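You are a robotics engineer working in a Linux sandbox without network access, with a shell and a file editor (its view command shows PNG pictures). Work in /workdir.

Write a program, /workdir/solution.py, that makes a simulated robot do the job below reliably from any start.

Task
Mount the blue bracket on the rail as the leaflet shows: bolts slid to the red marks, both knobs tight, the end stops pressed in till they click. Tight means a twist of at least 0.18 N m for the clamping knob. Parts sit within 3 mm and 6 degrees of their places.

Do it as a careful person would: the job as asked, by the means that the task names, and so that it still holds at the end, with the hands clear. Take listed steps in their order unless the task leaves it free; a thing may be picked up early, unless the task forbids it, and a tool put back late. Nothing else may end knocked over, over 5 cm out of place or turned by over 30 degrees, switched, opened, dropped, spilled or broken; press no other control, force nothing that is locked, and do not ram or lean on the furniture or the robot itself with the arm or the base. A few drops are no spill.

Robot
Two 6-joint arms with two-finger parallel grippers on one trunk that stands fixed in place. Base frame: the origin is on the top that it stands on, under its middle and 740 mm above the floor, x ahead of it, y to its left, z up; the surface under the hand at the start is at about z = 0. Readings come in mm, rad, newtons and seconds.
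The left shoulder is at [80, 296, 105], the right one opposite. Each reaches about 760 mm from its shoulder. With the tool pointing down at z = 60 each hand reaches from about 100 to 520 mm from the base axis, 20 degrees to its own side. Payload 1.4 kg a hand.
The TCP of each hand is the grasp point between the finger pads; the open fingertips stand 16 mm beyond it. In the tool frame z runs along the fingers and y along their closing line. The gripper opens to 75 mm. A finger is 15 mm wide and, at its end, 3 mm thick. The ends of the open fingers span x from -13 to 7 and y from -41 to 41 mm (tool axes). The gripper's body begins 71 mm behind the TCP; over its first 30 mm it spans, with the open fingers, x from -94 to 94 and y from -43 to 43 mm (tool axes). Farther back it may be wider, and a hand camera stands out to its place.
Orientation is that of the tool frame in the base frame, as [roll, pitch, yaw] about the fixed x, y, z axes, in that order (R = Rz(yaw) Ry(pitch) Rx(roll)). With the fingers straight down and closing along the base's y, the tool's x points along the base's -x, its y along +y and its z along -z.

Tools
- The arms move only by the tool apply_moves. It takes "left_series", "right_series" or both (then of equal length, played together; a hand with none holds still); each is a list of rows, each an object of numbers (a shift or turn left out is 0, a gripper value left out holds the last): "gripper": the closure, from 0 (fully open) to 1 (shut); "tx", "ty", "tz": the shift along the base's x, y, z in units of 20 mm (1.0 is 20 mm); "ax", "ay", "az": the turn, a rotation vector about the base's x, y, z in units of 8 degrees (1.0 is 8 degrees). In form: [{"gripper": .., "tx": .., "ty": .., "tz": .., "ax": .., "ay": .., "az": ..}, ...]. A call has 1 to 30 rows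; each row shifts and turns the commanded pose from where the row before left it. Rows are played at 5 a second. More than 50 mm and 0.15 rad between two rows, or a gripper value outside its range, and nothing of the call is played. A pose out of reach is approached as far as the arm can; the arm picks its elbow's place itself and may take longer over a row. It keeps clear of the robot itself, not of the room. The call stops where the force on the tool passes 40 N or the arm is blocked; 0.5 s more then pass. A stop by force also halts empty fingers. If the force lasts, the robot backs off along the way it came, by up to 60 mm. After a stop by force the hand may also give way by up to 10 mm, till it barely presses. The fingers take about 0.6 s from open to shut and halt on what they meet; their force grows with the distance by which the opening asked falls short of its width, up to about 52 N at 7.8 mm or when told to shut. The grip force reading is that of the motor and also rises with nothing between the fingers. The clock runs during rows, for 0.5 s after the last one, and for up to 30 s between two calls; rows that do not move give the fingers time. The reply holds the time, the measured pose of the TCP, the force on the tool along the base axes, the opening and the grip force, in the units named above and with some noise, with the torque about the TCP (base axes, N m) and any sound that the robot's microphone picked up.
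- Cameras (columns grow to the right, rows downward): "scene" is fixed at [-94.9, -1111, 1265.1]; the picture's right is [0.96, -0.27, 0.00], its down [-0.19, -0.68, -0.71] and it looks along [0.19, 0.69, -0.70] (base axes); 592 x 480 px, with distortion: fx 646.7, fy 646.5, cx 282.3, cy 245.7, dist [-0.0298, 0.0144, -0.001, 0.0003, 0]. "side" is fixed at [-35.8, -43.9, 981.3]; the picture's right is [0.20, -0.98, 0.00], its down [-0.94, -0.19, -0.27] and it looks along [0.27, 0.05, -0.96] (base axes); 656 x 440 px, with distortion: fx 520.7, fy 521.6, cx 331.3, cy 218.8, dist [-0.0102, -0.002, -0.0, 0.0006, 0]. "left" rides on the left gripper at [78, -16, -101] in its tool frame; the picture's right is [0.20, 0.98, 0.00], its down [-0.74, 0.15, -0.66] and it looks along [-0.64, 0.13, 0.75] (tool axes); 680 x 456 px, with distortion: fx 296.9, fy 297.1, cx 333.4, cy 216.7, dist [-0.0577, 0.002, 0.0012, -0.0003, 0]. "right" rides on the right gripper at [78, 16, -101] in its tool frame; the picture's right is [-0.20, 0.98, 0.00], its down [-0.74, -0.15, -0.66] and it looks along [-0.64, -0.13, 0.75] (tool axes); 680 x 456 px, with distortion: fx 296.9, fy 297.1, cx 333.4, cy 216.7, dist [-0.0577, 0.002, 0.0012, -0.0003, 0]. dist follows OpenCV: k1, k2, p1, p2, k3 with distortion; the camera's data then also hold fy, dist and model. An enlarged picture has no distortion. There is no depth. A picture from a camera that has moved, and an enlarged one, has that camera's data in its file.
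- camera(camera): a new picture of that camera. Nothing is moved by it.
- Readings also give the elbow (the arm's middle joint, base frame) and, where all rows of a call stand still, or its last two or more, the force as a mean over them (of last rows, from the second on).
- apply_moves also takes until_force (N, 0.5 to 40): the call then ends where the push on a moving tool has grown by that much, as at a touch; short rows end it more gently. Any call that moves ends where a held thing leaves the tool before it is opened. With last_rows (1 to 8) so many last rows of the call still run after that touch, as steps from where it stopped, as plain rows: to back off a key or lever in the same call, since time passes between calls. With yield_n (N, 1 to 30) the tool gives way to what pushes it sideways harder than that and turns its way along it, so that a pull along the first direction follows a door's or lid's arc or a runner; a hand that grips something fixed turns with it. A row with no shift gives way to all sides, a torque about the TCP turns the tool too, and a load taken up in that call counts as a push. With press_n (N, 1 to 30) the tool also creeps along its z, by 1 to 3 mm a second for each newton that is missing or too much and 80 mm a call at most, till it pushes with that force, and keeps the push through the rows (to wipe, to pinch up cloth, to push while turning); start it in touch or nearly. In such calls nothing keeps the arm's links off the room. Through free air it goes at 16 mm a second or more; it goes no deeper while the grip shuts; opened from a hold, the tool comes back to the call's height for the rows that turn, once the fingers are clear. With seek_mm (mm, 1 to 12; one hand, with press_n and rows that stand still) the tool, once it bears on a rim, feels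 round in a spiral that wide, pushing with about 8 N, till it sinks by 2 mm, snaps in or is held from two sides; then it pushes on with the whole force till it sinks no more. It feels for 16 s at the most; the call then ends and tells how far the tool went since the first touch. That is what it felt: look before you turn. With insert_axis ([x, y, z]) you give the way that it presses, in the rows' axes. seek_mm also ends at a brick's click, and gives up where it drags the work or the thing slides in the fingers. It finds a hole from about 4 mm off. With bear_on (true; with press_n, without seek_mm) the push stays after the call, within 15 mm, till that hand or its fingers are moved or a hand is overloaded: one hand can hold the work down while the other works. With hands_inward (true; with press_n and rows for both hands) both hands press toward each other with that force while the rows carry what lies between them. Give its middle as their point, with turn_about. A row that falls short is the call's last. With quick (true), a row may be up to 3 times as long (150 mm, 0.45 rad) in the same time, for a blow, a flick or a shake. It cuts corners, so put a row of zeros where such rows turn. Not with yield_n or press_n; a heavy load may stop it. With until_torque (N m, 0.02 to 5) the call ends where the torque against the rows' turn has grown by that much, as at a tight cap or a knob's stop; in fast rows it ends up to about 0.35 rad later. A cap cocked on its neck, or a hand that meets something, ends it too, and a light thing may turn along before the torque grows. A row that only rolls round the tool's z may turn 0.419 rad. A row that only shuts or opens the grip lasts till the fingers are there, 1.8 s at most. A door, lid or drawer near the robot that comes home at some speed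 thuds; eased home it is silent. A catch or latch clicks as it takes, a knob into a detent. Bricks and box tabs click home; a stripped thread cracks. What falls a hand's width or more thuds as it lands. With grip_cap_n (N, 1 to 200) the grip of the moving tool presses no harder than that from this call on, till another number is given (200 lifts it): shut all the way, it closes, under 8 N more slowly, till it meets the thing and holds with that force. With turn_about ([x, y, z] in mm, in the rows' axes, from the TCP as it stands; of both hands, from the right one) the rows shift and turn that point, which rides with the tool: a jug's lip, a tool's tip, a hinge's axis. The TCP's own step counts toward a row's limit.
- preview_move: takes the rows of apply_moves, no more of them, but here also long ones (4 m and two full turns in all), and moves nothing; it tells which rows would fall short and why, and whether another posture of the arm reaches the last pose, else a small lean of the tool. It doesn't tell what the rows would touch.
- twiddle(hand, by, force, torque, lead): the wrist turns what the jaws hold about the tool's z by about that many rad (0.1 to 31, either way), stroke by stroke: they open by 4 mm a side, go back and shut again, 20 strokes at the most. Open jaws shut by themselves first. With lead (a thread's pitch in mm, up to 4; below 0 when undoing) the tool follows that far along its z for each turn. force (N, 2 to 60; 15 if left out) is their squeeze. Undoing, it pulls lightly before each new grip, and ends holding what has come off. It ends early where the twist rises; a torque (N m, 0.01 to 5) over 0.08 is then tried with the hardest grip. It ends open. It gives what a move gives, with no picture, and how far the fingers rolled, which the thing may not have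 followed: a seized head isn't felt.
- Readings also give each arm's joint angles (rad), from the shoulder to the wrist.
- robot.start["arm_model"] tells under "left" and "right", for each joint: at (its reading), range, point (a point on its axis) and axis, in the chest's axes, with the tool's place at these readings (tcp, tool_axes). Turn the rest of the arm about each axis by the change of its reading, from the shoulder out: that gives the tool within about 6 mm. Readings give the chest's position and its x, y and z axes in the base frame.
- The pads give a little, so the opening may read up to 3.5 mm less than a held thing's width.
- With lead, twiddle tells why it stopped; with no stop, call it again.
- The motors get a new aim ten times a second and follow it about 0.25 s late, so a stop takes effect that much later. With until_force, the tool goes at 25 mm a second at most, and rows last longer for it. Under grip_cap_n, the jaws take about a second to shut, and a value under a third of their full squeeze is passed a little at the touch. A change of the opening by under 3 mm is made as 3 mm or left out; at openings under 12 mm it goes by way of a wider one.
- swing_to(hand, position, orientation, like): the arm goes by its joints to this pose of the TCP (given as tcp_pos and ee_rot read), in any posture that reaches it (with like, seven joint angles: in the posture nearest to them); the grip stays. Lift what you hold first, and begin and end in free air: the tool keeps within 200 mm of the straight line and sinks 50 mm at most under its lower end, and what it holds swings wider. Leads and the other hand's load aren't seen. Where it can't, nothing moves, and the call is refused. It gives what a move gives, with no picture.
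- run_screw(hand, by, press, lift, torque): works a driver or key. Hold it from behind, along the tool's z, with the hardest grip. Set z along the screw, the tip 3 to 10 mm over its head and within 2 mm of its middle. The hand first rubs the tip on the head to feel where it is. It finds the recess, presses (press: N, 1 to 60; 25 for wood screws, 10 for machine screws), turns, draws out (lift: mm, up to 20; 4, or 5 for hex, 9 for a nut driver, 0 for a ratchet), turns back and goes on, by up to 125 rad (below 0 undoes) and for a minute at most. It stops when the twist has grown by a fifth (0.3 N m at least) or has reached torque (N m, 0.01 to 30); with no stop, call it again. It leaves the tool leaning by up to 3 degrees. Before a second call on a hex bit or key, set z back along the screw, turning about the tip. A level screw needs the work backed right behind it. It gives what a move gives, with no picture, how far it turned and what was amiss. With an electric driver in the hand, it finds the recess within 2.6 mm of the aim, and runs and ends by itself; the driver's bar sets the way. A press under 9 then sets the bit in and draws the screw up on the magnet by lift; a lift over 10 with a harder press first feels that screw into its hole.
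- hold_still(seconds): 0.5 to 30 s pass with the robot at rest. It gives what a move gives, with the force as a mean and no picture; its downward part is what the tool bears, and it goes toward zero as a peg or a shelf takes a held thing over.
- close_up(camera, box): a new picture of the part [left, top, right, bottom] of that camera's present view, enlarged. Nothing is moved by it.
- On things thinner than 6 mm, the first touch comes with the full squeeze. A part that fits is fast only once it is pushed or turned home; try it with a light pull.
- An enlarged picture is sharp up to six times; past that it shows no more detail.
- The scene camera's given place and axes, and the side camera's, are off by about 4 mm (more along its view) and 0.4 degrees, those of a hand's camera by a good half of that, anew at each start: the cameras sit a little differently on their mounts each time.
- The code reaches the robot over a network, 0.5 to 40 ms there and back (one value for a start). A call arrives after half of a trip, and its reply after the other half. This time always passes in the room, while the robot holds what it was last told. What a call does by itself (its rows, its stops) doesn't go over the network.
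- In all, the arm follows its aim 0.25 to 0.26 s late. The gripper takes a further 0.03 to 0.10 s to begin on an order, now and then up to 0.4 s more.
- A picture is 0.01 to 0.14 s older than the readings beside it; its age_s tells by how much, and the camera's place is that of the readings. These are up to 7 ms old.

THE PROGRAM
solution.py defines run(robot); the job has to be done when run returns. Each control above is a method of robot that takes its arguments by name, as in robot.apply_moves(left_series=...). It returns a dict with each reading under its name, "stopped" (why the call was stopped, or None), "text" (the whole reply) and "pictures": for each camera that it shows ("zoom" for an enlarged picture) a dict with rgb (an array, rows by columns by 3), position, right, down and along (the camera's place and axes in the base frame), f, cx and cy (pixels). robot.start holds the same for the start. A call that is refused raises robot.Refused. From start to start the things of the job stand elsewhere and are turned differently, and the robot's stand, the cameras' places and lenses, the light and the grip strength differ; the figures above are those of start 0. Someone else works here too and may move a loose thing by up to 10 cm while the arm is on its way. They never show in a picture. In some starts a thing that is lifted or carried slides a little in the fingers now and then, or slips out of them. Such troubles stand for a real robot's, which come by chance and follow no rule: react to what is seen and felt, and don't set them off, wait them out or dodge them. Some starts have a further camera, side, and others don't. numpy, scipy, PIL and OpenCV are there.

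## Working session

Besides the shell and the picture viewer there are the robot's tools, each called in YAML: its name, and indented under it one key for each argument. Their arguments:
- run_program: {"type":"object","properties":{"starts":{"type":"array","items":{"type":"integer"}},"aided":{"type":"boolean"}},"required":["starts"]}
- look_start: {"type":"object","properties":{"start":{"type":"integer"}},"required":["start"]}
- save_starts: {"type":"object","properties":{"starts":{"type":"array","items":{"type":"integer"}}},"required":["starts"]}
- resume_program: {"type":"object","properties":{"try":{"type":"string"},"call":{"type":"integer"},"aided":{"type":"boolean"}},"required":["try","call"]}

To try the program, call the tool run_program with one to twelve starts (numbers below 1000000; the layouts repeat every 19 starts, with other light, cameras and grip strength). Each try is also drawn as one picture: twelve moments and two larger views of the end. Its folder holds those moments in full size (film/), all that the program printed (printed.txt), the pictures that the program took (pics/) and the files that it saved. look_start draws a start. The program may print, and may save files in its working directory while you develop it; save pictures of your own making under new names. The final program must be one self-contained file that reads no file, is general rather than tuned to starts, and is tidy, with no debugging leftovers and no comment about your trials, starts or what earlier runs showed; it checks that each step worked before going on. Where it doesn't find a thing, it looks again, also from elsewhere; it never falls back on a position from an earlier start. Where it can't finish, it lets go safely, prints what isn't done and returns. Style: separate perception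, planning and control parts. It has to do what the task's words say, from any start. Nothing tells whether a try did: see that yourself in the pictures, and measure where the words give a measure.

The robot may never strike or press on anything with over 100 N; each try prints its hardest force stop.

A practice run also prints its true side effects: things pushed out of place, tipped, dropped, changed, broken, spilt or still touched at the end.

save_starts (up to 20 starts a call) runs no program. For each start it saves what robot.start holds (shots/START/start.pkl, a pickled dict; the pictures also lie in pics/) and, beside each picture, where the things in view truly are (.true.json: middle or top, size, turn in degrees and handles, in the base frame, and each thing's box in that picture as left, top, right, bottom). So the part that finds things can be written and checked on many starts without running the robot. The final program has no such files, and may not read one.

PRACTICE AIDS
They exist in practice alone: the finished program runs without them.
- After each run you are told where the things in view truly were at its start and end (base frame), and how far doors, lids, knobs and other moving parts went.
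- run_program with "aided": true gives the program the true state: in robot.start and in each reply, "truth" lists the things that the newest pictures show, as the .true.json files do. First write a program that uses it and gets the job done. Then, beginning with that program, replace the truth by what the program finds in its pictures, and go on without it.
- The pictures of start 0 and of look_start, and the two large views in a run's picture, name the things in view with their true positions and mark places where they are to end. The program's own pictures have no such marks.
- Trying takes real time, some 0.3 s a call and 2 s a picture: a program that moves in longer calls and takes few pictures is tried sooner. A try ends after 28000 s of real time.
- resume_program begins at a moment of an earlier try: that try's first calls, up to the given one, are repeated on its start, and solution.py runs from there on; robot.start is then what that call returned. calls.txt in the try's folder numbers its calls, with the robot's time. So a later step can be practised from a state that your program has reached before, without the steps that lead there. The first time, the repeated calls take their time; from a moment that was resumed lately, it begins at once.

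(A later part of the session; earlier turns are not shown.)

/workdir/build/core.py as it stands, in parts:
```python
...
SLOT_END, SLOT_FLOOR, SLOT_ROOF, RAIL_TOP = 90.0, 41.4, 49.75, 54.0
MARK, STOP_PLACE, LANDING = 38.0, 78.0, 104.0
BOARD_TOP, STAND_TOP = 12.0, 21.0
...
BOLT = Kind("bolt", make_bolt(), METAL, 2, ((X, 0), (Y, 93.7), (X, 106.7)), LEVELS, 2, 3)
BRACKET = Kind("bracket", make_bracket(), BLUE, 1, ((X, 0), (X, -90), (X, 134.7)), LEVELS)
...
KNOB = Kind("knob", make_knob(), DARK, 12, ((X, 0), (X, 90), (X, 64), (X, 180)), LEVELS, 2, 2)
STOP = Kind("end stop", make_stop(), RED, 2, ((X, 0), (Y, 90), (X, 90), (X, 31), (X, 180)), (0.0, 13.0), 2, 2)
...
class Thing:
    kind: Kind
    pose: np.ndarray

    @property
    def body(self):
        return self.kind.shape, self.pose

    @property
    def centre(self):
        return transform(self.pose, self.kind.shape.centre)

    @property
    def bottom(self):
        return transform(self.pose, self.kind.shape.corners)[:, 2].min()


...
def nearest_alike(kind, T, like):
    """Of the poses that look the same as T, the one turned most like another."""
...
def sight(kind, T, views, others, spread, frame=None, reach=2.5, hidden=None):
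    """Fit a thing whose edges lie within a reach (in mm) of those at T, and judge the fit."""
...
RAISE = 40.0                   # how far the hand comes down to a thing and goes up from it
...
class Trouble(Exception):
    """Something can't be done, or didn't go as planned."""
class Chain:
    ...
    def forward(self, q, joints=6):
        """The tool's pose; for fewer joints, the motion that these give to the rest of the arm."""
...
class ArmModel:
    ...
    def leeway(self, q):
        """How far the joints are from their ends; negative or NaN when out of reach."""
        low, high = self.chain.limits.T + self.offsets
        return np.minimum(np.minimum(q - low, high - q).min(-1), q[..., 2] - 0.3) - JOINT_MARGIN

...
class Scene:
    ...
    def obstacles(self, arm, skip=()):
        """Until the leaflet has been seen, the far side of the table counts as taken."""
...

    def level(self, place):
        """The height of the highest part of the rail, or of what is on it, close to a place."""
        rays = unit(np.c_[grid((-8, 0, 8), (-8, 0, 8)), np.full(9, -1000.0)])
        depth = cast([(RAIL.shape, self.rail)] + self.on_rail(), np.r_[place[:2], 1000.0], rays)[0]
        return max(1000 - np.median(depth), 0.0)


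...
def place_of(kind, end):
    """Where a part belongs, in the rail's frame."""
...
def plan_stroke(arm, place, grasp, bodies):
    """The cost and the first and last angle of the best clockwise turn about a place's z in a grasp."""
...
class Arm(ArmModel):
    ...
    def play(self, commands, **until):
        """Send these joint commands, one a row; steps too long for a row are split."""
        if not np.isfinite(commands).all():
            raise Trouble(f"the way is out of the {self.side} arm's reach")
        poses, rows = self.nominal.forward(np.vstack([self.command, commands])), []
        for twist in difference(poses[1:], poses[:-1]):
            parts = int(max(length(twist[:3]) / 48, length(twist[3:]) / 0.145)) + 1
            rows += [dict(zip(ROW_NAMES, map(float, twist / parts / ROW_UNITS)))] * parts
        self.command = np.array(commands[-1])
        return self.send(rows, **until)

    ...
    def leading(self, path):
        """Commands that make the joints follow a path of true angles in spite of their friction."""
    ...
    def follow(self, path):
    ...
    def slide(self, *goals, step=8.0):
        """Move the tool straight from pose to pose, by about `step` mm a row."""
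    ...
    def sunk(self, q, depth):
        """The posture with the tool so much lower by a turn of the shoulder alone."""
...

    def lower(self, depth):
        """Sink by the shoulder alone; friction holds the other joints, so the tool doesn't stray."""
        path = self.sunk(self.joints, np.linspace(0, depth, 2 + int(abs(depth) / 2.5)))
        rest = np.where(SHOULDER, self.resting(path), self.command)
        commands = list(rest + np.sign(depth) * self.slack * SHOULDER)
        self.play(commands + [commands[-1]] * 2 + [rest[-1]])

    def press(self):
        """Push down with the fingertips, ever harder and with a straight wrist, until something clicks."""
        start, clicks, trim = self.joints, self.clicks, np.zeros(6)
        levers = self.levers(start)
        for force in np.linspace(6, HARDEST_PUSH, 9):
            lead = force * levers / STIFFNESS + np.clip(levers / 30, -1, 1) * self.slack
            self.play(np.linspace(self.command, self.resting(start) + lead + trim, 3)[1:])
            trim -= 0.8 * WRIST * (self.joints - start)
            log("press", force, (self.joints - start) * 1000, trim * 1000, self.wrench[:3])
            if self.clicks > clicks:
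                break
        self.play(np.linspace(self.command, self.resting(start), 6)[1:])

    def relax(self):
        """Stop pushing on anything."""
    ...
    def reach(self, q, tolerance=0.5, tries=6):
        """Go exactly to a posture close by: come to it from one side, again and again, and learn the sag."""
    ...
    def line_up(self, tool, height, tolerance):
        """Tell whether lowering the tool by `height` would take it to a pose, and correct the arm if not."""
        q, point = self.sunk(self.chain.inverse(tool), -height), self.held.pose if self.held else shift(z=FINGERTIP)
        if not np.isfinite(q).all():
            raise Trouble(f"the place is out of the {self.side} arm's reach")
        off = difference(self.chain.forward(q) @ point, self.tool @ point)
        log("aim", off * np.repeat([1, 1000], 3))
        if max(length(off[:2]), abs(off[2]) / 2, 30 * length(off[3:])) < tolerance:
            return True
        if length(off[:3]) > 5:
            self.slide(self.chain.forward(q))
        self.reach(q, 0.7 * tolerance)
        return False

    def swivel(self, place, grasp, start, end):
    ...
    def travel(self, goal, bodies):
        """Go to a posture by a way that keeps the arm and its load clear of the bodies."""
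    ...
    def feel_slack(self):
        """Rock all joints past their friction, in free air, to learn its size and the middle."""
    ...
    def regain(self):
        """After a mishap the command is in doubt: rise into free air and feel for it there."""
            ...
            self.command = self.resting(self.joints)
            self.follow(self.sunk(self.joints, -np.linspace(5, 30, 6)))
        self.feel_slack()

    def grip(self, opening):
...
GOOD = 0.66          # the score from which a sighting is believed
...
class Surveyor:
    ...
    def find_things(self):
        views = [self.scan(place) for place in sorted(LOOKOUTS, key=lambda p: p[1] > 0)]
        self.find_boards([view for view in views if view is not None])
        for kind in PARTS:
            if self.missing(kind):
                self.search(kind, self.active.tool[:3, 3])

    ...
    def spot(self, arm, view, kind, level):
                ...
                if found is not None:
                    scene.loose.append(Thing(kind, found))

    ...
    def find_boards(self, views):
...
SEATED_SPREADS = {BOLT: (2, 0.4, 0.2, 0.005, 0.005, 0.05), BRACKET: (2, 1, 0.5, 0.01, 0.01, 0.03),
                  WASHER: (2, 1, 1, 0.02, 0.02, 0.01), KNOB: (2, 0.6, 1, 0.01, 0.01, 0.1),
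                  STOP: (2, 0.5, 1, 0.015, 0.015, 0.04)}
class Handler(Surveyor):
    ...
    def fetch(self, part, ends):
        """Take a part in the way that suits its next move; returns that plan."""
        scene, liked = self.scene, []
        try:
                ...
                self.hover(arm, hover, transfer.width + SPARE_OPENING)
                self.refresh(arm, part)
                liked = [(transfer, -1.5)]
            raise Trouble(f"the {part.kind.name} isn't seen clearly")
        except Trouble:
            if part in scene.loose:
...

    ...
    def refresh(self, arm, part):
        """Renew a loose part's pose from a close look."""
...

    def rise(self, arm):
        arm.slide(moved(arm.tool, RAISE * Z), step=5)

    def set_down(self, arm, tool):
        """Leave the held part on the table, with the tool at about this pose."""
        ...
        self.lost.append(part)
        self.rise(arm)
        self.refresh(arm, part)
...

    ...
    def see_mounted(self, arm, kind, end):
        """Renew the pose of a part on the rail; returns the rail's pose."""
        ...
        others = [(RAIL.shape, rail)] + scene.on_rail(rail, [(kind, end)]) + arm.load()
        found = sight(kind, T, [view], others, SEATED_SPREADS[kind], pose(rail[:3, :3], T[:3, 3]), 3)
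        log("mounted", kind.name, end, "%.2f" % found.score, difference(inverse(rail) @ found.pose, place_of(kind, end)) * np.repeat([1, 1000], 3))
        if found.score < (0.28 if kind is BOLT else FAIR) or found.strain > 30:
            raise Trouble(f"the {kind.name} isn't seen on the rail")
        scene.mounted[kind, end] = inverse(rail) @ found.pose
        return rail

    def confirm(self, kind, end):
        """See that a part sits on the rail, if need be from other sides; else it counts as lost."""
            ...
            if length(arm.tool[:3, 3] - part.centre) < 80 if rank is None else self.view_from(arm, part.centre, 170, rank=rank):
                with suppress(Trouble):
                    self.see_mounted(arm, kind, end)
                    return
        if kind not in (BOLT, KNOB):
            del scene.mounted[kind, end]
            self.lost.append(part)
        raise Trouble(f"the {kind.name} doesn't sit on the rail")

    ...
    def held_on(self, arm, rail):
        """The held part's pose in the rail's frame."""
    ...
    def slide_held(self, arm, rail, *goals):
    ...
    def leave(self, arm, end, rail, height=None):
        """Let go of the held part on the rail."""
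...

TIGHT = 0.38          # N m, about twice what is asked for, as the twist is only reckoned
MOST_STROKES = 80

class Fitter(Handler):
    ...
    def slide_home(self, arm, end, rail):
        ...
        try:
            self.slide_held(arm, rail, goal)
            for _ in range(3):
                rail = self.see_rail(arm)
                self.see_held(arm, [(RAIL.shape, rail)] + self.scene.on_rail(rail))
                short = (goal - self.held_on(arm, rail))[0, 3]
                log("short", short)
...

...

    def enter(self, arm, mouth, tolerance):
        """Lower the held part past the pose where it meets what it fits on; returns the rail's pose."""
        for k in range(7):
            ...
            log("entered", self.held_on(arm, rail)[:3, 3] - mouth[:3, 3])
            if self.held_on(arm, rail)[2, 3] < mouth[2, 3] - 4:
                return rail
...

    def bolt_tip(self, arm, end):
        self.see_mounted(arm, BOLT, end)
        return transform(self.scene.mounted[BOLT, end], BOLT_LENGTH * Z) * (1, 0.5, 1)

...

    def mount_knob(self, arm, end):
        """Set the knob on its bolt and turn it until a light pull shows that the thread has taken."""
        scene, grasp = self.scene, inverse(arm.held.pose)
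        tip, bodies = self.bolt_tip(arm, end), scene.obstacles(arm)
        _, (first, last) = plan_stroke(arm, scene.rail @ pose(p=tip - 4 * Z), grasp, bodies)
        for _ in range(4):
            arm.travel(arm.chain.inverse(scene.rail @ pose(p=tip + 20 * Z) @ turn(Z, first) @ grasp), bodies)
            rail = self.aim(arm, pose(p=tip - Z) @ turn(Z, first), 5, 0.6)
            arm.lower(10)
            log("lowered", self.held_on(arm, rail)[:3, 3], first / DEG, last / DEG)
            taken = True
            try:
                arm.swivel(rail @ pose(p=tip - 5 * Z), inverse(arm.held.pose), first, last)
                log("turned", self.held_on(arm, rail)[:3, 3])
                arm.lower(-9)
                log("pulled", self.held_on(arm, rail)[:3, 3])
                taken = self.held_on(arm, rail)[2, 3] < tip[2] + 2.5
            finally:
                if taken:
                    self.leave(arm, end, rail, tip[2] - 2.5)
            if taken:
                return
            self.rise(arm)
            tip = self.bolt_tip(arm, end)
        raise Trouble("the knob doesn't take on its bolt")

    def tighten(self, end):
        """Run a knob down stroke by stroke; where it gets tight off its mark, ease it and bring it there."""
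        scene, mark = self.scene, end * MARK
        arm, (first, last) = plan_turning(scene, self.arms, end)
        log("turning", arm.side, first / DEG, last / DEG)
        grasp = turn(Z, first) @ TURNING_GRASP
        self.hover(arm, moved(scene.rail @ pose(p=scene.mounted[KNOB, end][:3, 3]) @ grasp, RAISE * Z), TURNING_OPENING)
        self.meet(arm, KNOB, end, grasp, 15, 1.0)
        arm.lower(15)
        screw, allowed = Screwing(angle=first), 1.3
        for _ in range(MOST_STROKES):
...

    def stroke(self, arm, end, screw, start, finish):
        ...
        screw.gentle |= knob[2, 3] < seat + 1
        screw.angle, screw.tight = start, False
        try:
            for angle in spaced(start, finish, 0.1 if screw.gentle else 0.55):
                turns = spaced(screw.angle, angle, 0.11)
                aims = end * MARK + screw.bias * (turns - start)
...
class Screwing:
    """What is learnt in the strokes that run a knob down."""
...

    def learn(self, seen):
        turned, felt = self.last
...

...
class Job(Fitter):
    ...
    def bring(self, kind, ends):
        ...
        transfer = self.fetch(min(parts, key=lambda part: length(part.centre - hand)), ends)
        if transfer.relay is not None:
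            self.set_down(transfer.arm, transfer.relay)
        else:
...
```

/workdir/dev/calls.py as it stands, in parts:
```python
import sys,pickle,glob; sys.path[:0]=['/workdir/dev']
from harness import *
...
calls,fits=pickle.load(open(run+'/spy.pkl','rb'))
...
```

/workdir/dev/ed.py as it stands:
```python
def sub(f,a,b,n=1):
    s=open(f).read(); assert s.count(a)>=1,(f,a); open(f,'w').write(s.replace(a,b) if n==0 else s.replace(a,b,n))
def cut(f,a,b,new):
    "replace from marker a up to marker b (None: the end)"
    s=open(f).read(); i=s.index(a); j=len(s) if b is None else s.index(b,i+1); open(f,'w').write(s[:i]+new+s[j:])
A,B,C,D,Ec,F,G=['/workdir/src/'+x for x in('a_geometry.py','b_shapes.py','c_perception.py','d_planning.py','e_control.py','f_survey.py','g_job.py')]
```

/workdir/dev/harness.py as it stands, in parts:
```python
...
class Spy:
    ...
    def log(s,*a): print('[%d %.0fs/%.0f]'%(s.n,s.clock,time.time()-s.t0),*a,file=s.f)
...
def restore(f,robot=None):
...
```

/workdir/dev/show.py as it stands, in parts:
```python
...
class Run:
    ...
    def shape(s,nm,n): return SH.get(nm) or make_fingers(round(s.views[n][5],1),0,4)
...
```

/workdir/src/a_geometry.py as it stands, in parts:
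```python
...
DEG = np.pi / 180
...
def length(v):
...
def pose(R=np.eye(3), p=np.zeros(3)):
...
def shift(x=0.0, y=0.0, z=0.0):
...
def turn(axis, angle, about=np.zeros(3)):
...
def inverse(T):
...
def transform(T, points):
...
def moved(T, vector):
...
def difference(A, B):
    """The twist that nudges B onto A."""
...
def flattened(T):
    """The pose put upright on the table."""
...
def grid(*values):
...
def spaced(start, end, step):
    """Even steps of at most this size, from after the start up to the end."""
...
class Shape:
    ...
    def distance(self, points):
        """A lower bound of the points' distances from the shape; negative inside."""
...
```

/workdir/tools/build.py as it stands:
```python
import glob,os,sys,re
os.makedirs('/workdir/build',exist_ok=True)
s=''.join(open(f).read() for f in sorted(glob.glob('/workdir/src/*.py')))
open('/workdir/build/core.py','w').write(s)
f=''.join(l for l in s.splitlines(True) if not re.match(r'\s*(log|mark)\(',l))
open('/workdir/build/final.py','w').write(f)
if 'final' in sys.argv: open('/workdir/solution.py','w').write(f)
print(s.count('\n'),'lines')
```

View /workdir/tmp/a.png

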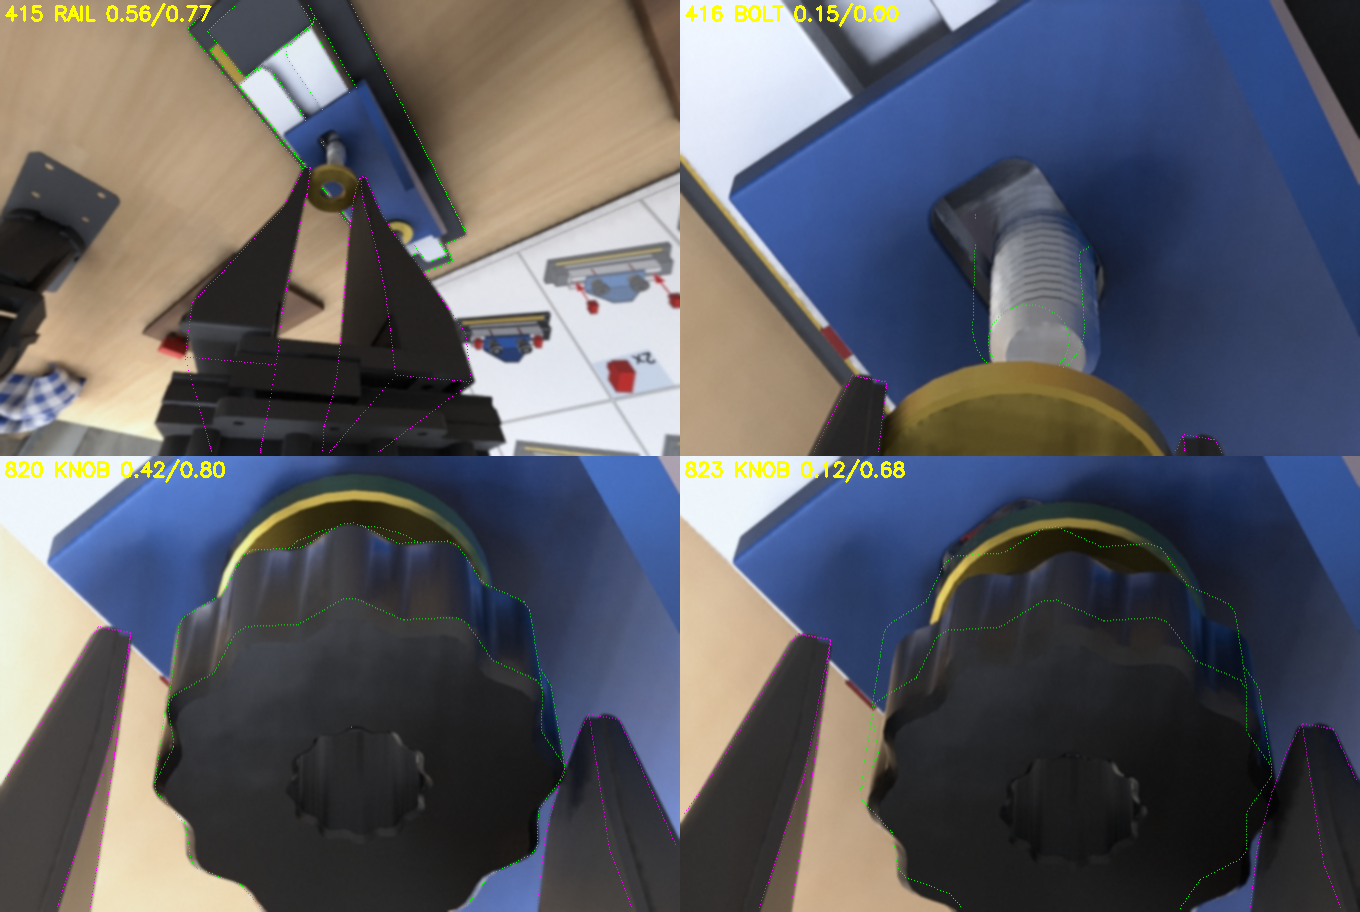

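```bash
cd /workdir
cat > tmp/e1.py <<'E'
import sys; sys.path[:0]=['/workdir/dev']
from ed import *
sub(D,'''        low, high = self.chain.limits.T + self.offsets
        return''','''        low, high = self.chain.limits.T + (np.maximum(self.offsets, 0), np.minimum(self.offsets, 0))
        return''')
sub(D,'''"""How far the joints are from their ends; negative or NaN when out of reach."""''','''"""How far the joints are from their ends, truly or as read; negative or NaN when out of reach."""''')
sub(Ec,'''        poses, rows = self.nominal.forward(np.vstack([self.command, commands])), []
''','''        commands = np.clip(commands, *(self.nominal.limits + (0.01, -0.01)).T)
        poses, rows = self.nominal.forward(np.vstack([self.command, commands])), []
''')
sub(Ec,'''    def lower(self, depth):
        """Sink by the shoulder alone; friction holds the other joints, so the tool doesn't stray."""
        path = self.sunk(self.joints, np.linspace(0, depth, 2 + int(abs(depth) / 2.5)))
''','''    def lower(self, depth, step=2.5):
        """Sink by the shoulder alone; friction holds the other joints, so the tool doesn't stray."""
        path = self.sunk(self.joints, np.linspace(0, depth, 2 + int(abs(depth) / step)))
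''')
sub(Ec,'''    def press(self):''','''    def rise(self):
        self.lower(-RAISE, 5)

    def press(self):''')
sub(Ec,'''        if length(off[:3]) > 5:
            self.slide(self.chain.forward(q))
        self.reach(q, 0.7 * tolerance)
        return False
''','''        if length(off[:3]) > 5 or not height:
            self.slide(self.chain.forward(q))
        if height:
            self.reach(q, 0.7 * tolerance)
        else:
            self.sag = self.sag + 0.6 * (self.joints - q)
        return False
''')
sub(Ec,'''"""Tell whether lowering the tool by `height` would take it to a pose, and correct the arm if not."""''','''"""Tell whether lowering the tool by `height` would take it to a pose, and correct the arm if not.

        Without a height the fingers are already beside the work, so the arm isn't rocked.
        """''')
sub(Ec,'''            self.follow(self.sunk(self.joints, -np.linspace(5, 30, 6)))
        self.feel_slack()
''','''            self.lower(-30, 5)
        self.follow(np.linspace(self.joints, np.clip(self.joints, *(self.nominal.limits + (0.2, -0.2)).T), 4))
        self.feel_slack()
''')
cut(G,'    def rise(self, arm):','    def set_down(','')
sub(G,'self.rise(arm)','arm.rise()',0)
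# parts in boards, adoption
sub(D,'''    def level(self, place):''','''    def add(self, part):
        """Note a loose part; one that seems sunk into a board has been seen too low."""
        foot = part.centre * (1, 1, 0) + BOARD_TOP / 2 * Z
        if any(board.kind.shape.distance(transform(inverse(board.pose), foot[None]))[0] < -4 for board in self.boards):
            part.pose = moved(part.pose, max(BOARD_TOP - part.bottom, 0) * Z)
        self.loose.append(part)

    def adopt(self, part):
        """Count a loose part as mounted if it already sits on the rail in its own way; tells whether it does."""
        kind, T = part.kind, inverse(self.rail) @ part.pose
        end = 0 if kind is BRACKET else int(np.sign(T[0, 3]))
        T = nearest_alike(kind, T, place_of(kind, end))
        off, along = abs(difference(T, place_of(kind, end))), {BOLT: SLOT_END - MARK + 3, STOP: 12}.get(kind, 6)
        if (kind, end) in self.mounted or (off > (along, 3, 10 if kind is KNOB else 4, 0.15, 0.15, 0.3)).any():
            return False
        self.mounted[kind, end] = flattened(T) @ shift(z=T[2, 3])
        self.loose.remove(part)
        return True

    def level(self, place):''')
sub(F,'''                    scene.loose.append(Thing(kind, found))''','''                    scene.add(Thing(kind, found))''')
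sub(F,'''        self.find_boards([view for view in views if view is not None])
''','''        self.find_boards([view for view in views if view is not None])
        for _ in range(len(self.scene.loose)):
            self.scene.add(self.scene.loose.pop(0))
''')
cut(G,'        found = sight(kind, T, [view], others, SEATED_SPREADS','        log("mounted"','''        found = sight(kind, T, [view], others, SEATED_SPREADS[kind], pose(rail[:3, :3], T[:3, 3]), 3)
        if found.score < GOOD or found.support < 0.3:
            turns = (-10, 0, 10) if kind is KNOB else (0,)
            starts = [moved(T, x * rail[:3, 0]) @ turn(Z, a * DEG) for x, a in grid((-5, -2.5, 0, 2.5, 5), turns)]
            slid = max((sight(kind, start, [view], others, SEATED_SPREADS[kind], pose(rail[:3, :3], start[:3, 3]), 2)
                        for start in starts), key=lambda s: s.score)
            found = slid if slid.score > found.score + 0.05 else found
''')
sub(G,'''        if kind not in (BOLT, KNOB):
            del scene.mounted[kind, end]
            self.lost.append(part)
''','''        del scene.mounted[kind, end]
        self.lost.append(part)
''')
sub(G,'''                self.refresh(arm, part)
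                liked =''','''                self.refresh(arm, part)
                if scene.adopt(part):
                    return None
                liked =''')
sub(G,'"""Take a part in the way that suits its next move; returns that plan."""','"""Take a part in the way that suits its next move and return that plan, unless it needs no move."""')
sub(G,'''        if transfer.relay is not None:
            self.set_down''','''        if transfer is None:
            return
        if transfer.relay is not None:
            self.set_down''')
sub(G,'''        try:
            self.slide_held(arm, rail, goal)
            for _ in range(3):
''','''        try:
            self.slide_held(arm, rail, goal)
            beyond = 0.0
            for _ in range(5):
''')
sub(G,'''                    break
                self.slide_held(arm, rail, goal)
''','''                    break
                beyond = (beyond if beyond * short > 0 else 0) + 0.5 * short
                self.slide_held(arm, rail, moved(goal, beyond * X))
''')
sub(G,'''    def enter(self, arm, mouth, tolerance):
        """Lower the held part past the pose where it meets what it fits on; returns the rail's pose."""''','''    def enter(self, arm, mouth, tolerance, depth=4.0):
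        """Lower the held part by a depth past the pose where it meets what it fits on; returns the rail's pose."""''')
sub(G,'mouth[2, 3] - 4:','mouth[2, 3] - depth:')
sub(G,'''        self.see_mounted(arm, BOLT, end)
        return transform''','''        with suppress(Trouble):
            self.see_mounted(arm, BOLT, end)
        return transform''')
cut(G,'    def mount_knob(','    def tighten(','''    def mount_knob(self, arm, end):
        """Set the knob on its bolt and turn it until a light pull shows that the thread has taken."""
        scene, grasp = self.scene, inverse(arm.held.pose)
        tip, bodies = self.bolt_tip(arm, end), scene.obstacles(arm)
        _, (first, last) = plan_stroke(arm, scene.rail @ pose(p=tip - 4 * Z), grasp, bodies)
        for k in range(4):
            arm.travel(arm.chain.inverse(scene.rail @ pose(p=tip + 20 * Z) @ turn(Z, first) @ grasp), bodies)
            rail, taken = self.enter(arm, pose(p=tip) @ turn(Z, first), 0.6, 1.3), True
            try:
                self.start_thread(arm, rail, first, max(last, first - FIRST_TURN * (1 + k / 2)))
                arm.lower(-13)
                log("pulled", self.held_on(arm, rail)[:3, 3])
                taken = self.held_on(arm, rail)[2, 3] < tip[2] + 2
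            finally:
                if taken:
                    self.leave(arm, end, rail, tip[2] - 2.5)
            if taken:
                return
            arm.rise()
            tip = self.bolt_tip(arm, end)
        raise Trouble("the knob doesn't take on its bolt")

    def start_thread(self, arm, rail, first, last):
        """Turn the held knob with a light push, bit by bit, so that it doesn't stray off the bolt's tip."""
        seat, trim, angles = self.held_on(arm, rail)[:3, 3], -4 * Z, np.r_[first, spaced(first, last, 0.2)]
        for start, angle in zip(angles, angles[1:]):
            path = rail @ pose(p=seat + trim) @ turn(Z, spaced(start, angle, 0.07)) @ inverse(arm.held.pose)
            arm.play(arm.leading(arm.chain.inverse(path)))
            trim = trim - 0.5 * (self.held_on(arm, rail)[:3, 3] - seat) * (1, 1, 0)
            log("  start", "%.0f" % ((angle - first) / DEG), self.held_on(arm, rail)[:3, 3] - seat, trim)
        arm.relax()

''')
sub(G,'''TIGHT = 0.38          # N m, about twice what is asked for, as the twist is only reckoned
''','''TIGHT = 0.32          # N m, well over what is asked for, as the twist is only reckoned
FIRST_TURN = 60 * DEG
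''')
sub(G,'''            for angle in spaced(start, finish, 0.1 if screw.gentle else 0.55):
                turns =''','''            angle = start
            while abs(finish - angle) > 0.02:
                angle += np.clip(finish - angle, -screw.step, screw.step)
                turns =''')
sub(G,'''        screw.angle, screw.tight = start, False
        try:
            angle = start
''','''        angle, screw.angle, screw.tight = start, start, False
        try:
''')
sub(G,'''    def learn(self, seen):''','''    @property
    def step(self):
        """How far to turn before the twist is felt again."""
        return 0.6 if not self.gentle else 0.2 if abs(self.twist) < 0.08 else 0.1

    def learn(self, seen):''')
sub(G,'screw, allowed = Screwing(angle=first), 1.3','screw, allowed = Screwing(angle=first), 1.5')
E
python tmp/e1.py && python tools/build.py && grep -n "def flattened" -A6 src/a_geometry.py && grep -n "def spaced" -A4 src/a_geometry.py && grep -n "def distance" -A8 src/a_geometry.py; grep "STEP \[('knob" runs/026_start[345]/dev.log | cut -c1-90 | head -24
```

```text
2261 lines
86:def flattened(T):
87-    """The pose put upright on the table."""
88-    return shift(*T[:2, 3]) @ turn(Z, heading(T[:3, 0]))
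89-
90-
91-def heading(v):
92-    return np.arctan2(v[..., 1], v[..., 0])
117:def spaced(start, end, step):
118-    """Even steps of at most this size, from after the start up to the end."""
119-    return np.linspace(start, end, 2 + int(abs(end - start) / step))[1:]
120-
121-
202:    def distance(self, points):
203-        """A lower bound of the points' distances from the shape; negative inside."""
204-        return np.min([(points @ s.planes[:, :3].T + s.planes[:, 3]).max(1) for s in self.solids], 0)
runs/026_start3/dev.log:[475 798s/845] STEP [('knob', -1)] 
runs/026_start3/dev.log:[506 861s/920] STEP [('knob', -1)] 
runs/026_start3/dev.log:[823 1264s/1657] STEP [('knob', -1)] troubled
runs/026_start3/dev.log:[834 1285s/1675] STEP [('knob', -1)] 
runs/026_start3/dev.log:[981 1440s/2012] STEP [('knob', 1)] 
runs/026_start3/dev.log:[1017 1516s/2105] STEP [('knob', 1)] 
runs/026_start4/dev.log:[373 650s/777] STEP [('knob', -1)] 
runs/026_start4/dev.log:[373 650s/777] STEP [('knob', -1)] troubled
runs/026_start4/dev.log:[388 680s/799] STEP [('knob', -1)] 
runs/026_start4/dev.log:[425 755s/895] STEP [('knob', -1)] 
runs/026_start4/dev.log:[746 1171s/1645] STEP [('knob', -1)] 
runs/026_start4/dev.log:[783 1248s/1759] STEP [('knob', -1)] 
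runs/026_start5/dev.log:[400 646s/724] STEP [('knob', -1)] 
runs/026_start5/dev.log:[404 660s/734] STEP [('knob', -1)] troubled
runs/026_start5/dev.log:[436 725s/785] STEP [('knob', -1)] 
runs/026_start5/dev.log:[475 798s/871] STEP [('knob', -1)] 
runs/026_start5/dev.log:[778 1187s/1595] STEP [('knob', 1)] 
runs/026_start5/dev.log:[826 1286s/1738] STEP [('knob', 1)] 
runs/026_start5/dev.log:[837 1296s/1751] STEP [('knob', 1)] troubled
runs/026_start5/dev.log:[847 1313s/1766] STEP [('knob', 1)] 
runs/026_start5/dev.log:[857 1330s/1782] STEP [('knob', 1)] troubled
runs/026_start5/dev.log:[867 1347s/1796] STEP [('knob', 1)] 
runs/026_start5/dev.log:[878 1366s/1815] STEP [('knob', 1)] troubled
runs/026_start5/dev.log:[888 1383s/1829] STEP [('knob', 1)] 
```

```bash
cd /workdir && python - <<'E'
import sys; sys.path[:0]=['/workdir/dev']
from ed import *
sub(G,'for k in range(4):\n            arm.travel','for k in range(6):\n            arm.travel')
sub(G,'FIRST_TURN * (1 + k / 2)','FIRST_TURN * (1 + k)')
sub(G,'FIRST_TURN = 60 * DEG','FIRST_TURN = 18 * DEG')
E
python tools/build.py && cat > dev/lint.py <<'E'
"""undefined/unused names, long lines"""
import ast,sys,builtins,re,symtable
f=sys.argv[1] if len(sys.argv)>1 else '/workdir/build/final.py'; s=open(f).read(); t=ast.parse(s)
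top=symtable.symtable(s,f,'exec'); g={x.get_name() for x in top.get_symbols() if x.is_assigned() or x.is_imported() or x.is_namespace()}
def walk(tb):
    for x in tb.get_symbols():
        n=x.get_name()
        if x.is_referenced() and x.is_global() and n not in g and not hasattr(builtins,n): print('undefined',n,tb.get_name())
        if tb.get_type()=='function' and x.is_local() and not x.is_referenced() and not n.startswith(('_','.')) and n!='self' and not any(n in [y.get_name() for y in c.get_symbols() if y.is_free()] for c in tb.get_children()): print('unused local',n,tb.get_name())
    for c in tb.get_children(): walk(c)
walk(top)
for n in g:
    if len(re.findall(r'\b%s\b'%n,s))<2 and n!='run': print('unused global',n)
defs={n.name for n in ast.walk(t) if isinstance(n,ast.FunctionDef)}
for n in defs:
    if len(re.findall(r'\b%s\b'%n,s))<2 and not n.startswith('__') and n!='run': print('unused def',n)
stored={n.attr for n in ast.walk(t) if isinstance(n,ast.Attribute) and isinstance(n.ctx,ast.Store)}|defs|{n.target.id for n in ast.walk(t) if isinstance(n,ast.AnnAssign)}|{'STEP'}
for n in ast.walk(t):
    if isinstance(n,ast.Attribute) and isinstance(n.value,ast.Name) and n.value.id in('self','arm','scene','screw','view','part','kind','transfer') and n.attr not in stored: print('attr?',n.value.id,n.attr,n.lineno)
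print('long lines',[i+1 for i,l in enumerate(s.split('\n')) if len(l)>120])
E
python dev/lint.py; cat solution.py; cat > tmp/t.py <<'E'
import sys; sys.path[:0]=['/workdir/dev']
from harness import *
job=restore('/workdir/runs/026_start4/step373.pkl'); sc=job.scene
for _ in range(len(sc.loose)): sc.add(sc.loose.pop(0))
print([(p.kind.name,p.centre) for p in sc.loose])
T=sc.mounted.pop((core.WASHER,1)); p=core.Thing(core.WASHER,sc.rail@T); sc.loose.append(p); print(sc.adopt(p),[sc.adopt(p) for p in sc.loose[:]], sc.mounted[core.WASHER,1][:3,3])
E
python tmp/t.py
```

```text
2261 lines
unused local radius rounded_box
unused local inner rounded_box
unused local k rounded_box
unused local angles rings
unused local grow lathe
unused local outline prism
unused local points distance
unused local corner make_bracket
unused local hole make_bracket
unused local lobes make_knob
unused local profile make_knob
unused local opening make_fingers
unused local s make_fingers
unused local others fit
unused local plane coarse_poses
unused local seen coarse_poses
unused local half both_fingers
unused local skip on_rail
unused local kind __init__
unused local place plan_turning
unused local route plan_slide
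unused local kind resting_poses
unused local floor plan_transfer
unused local end plan_transfer
unused local kind relay_costs
unused local b relay_costs
unused local k genexpr
unused local step slide
unused local at sweep
unused local robot __init__
unused local bodies calibrate_arms
unused local target calibrate_arms
unused local rail slide_held
long lines [1110, 1503, 1504, 1688, 1689, 1777, 1810, 1838, 2065]
import sys; sys.path.insert(0,'/workdir/dev')
from harness import *
def run(robot): drive(robot)
[('end stop', array([ 238.5, -367.4,   24. ])), ('knob', array([ 223.2, -332.4,   24. ])), ('end stop', array([ 297.3, -369.3,   24. ]))]
True [False, False, False] [38.1 -1.6 59.1]
```

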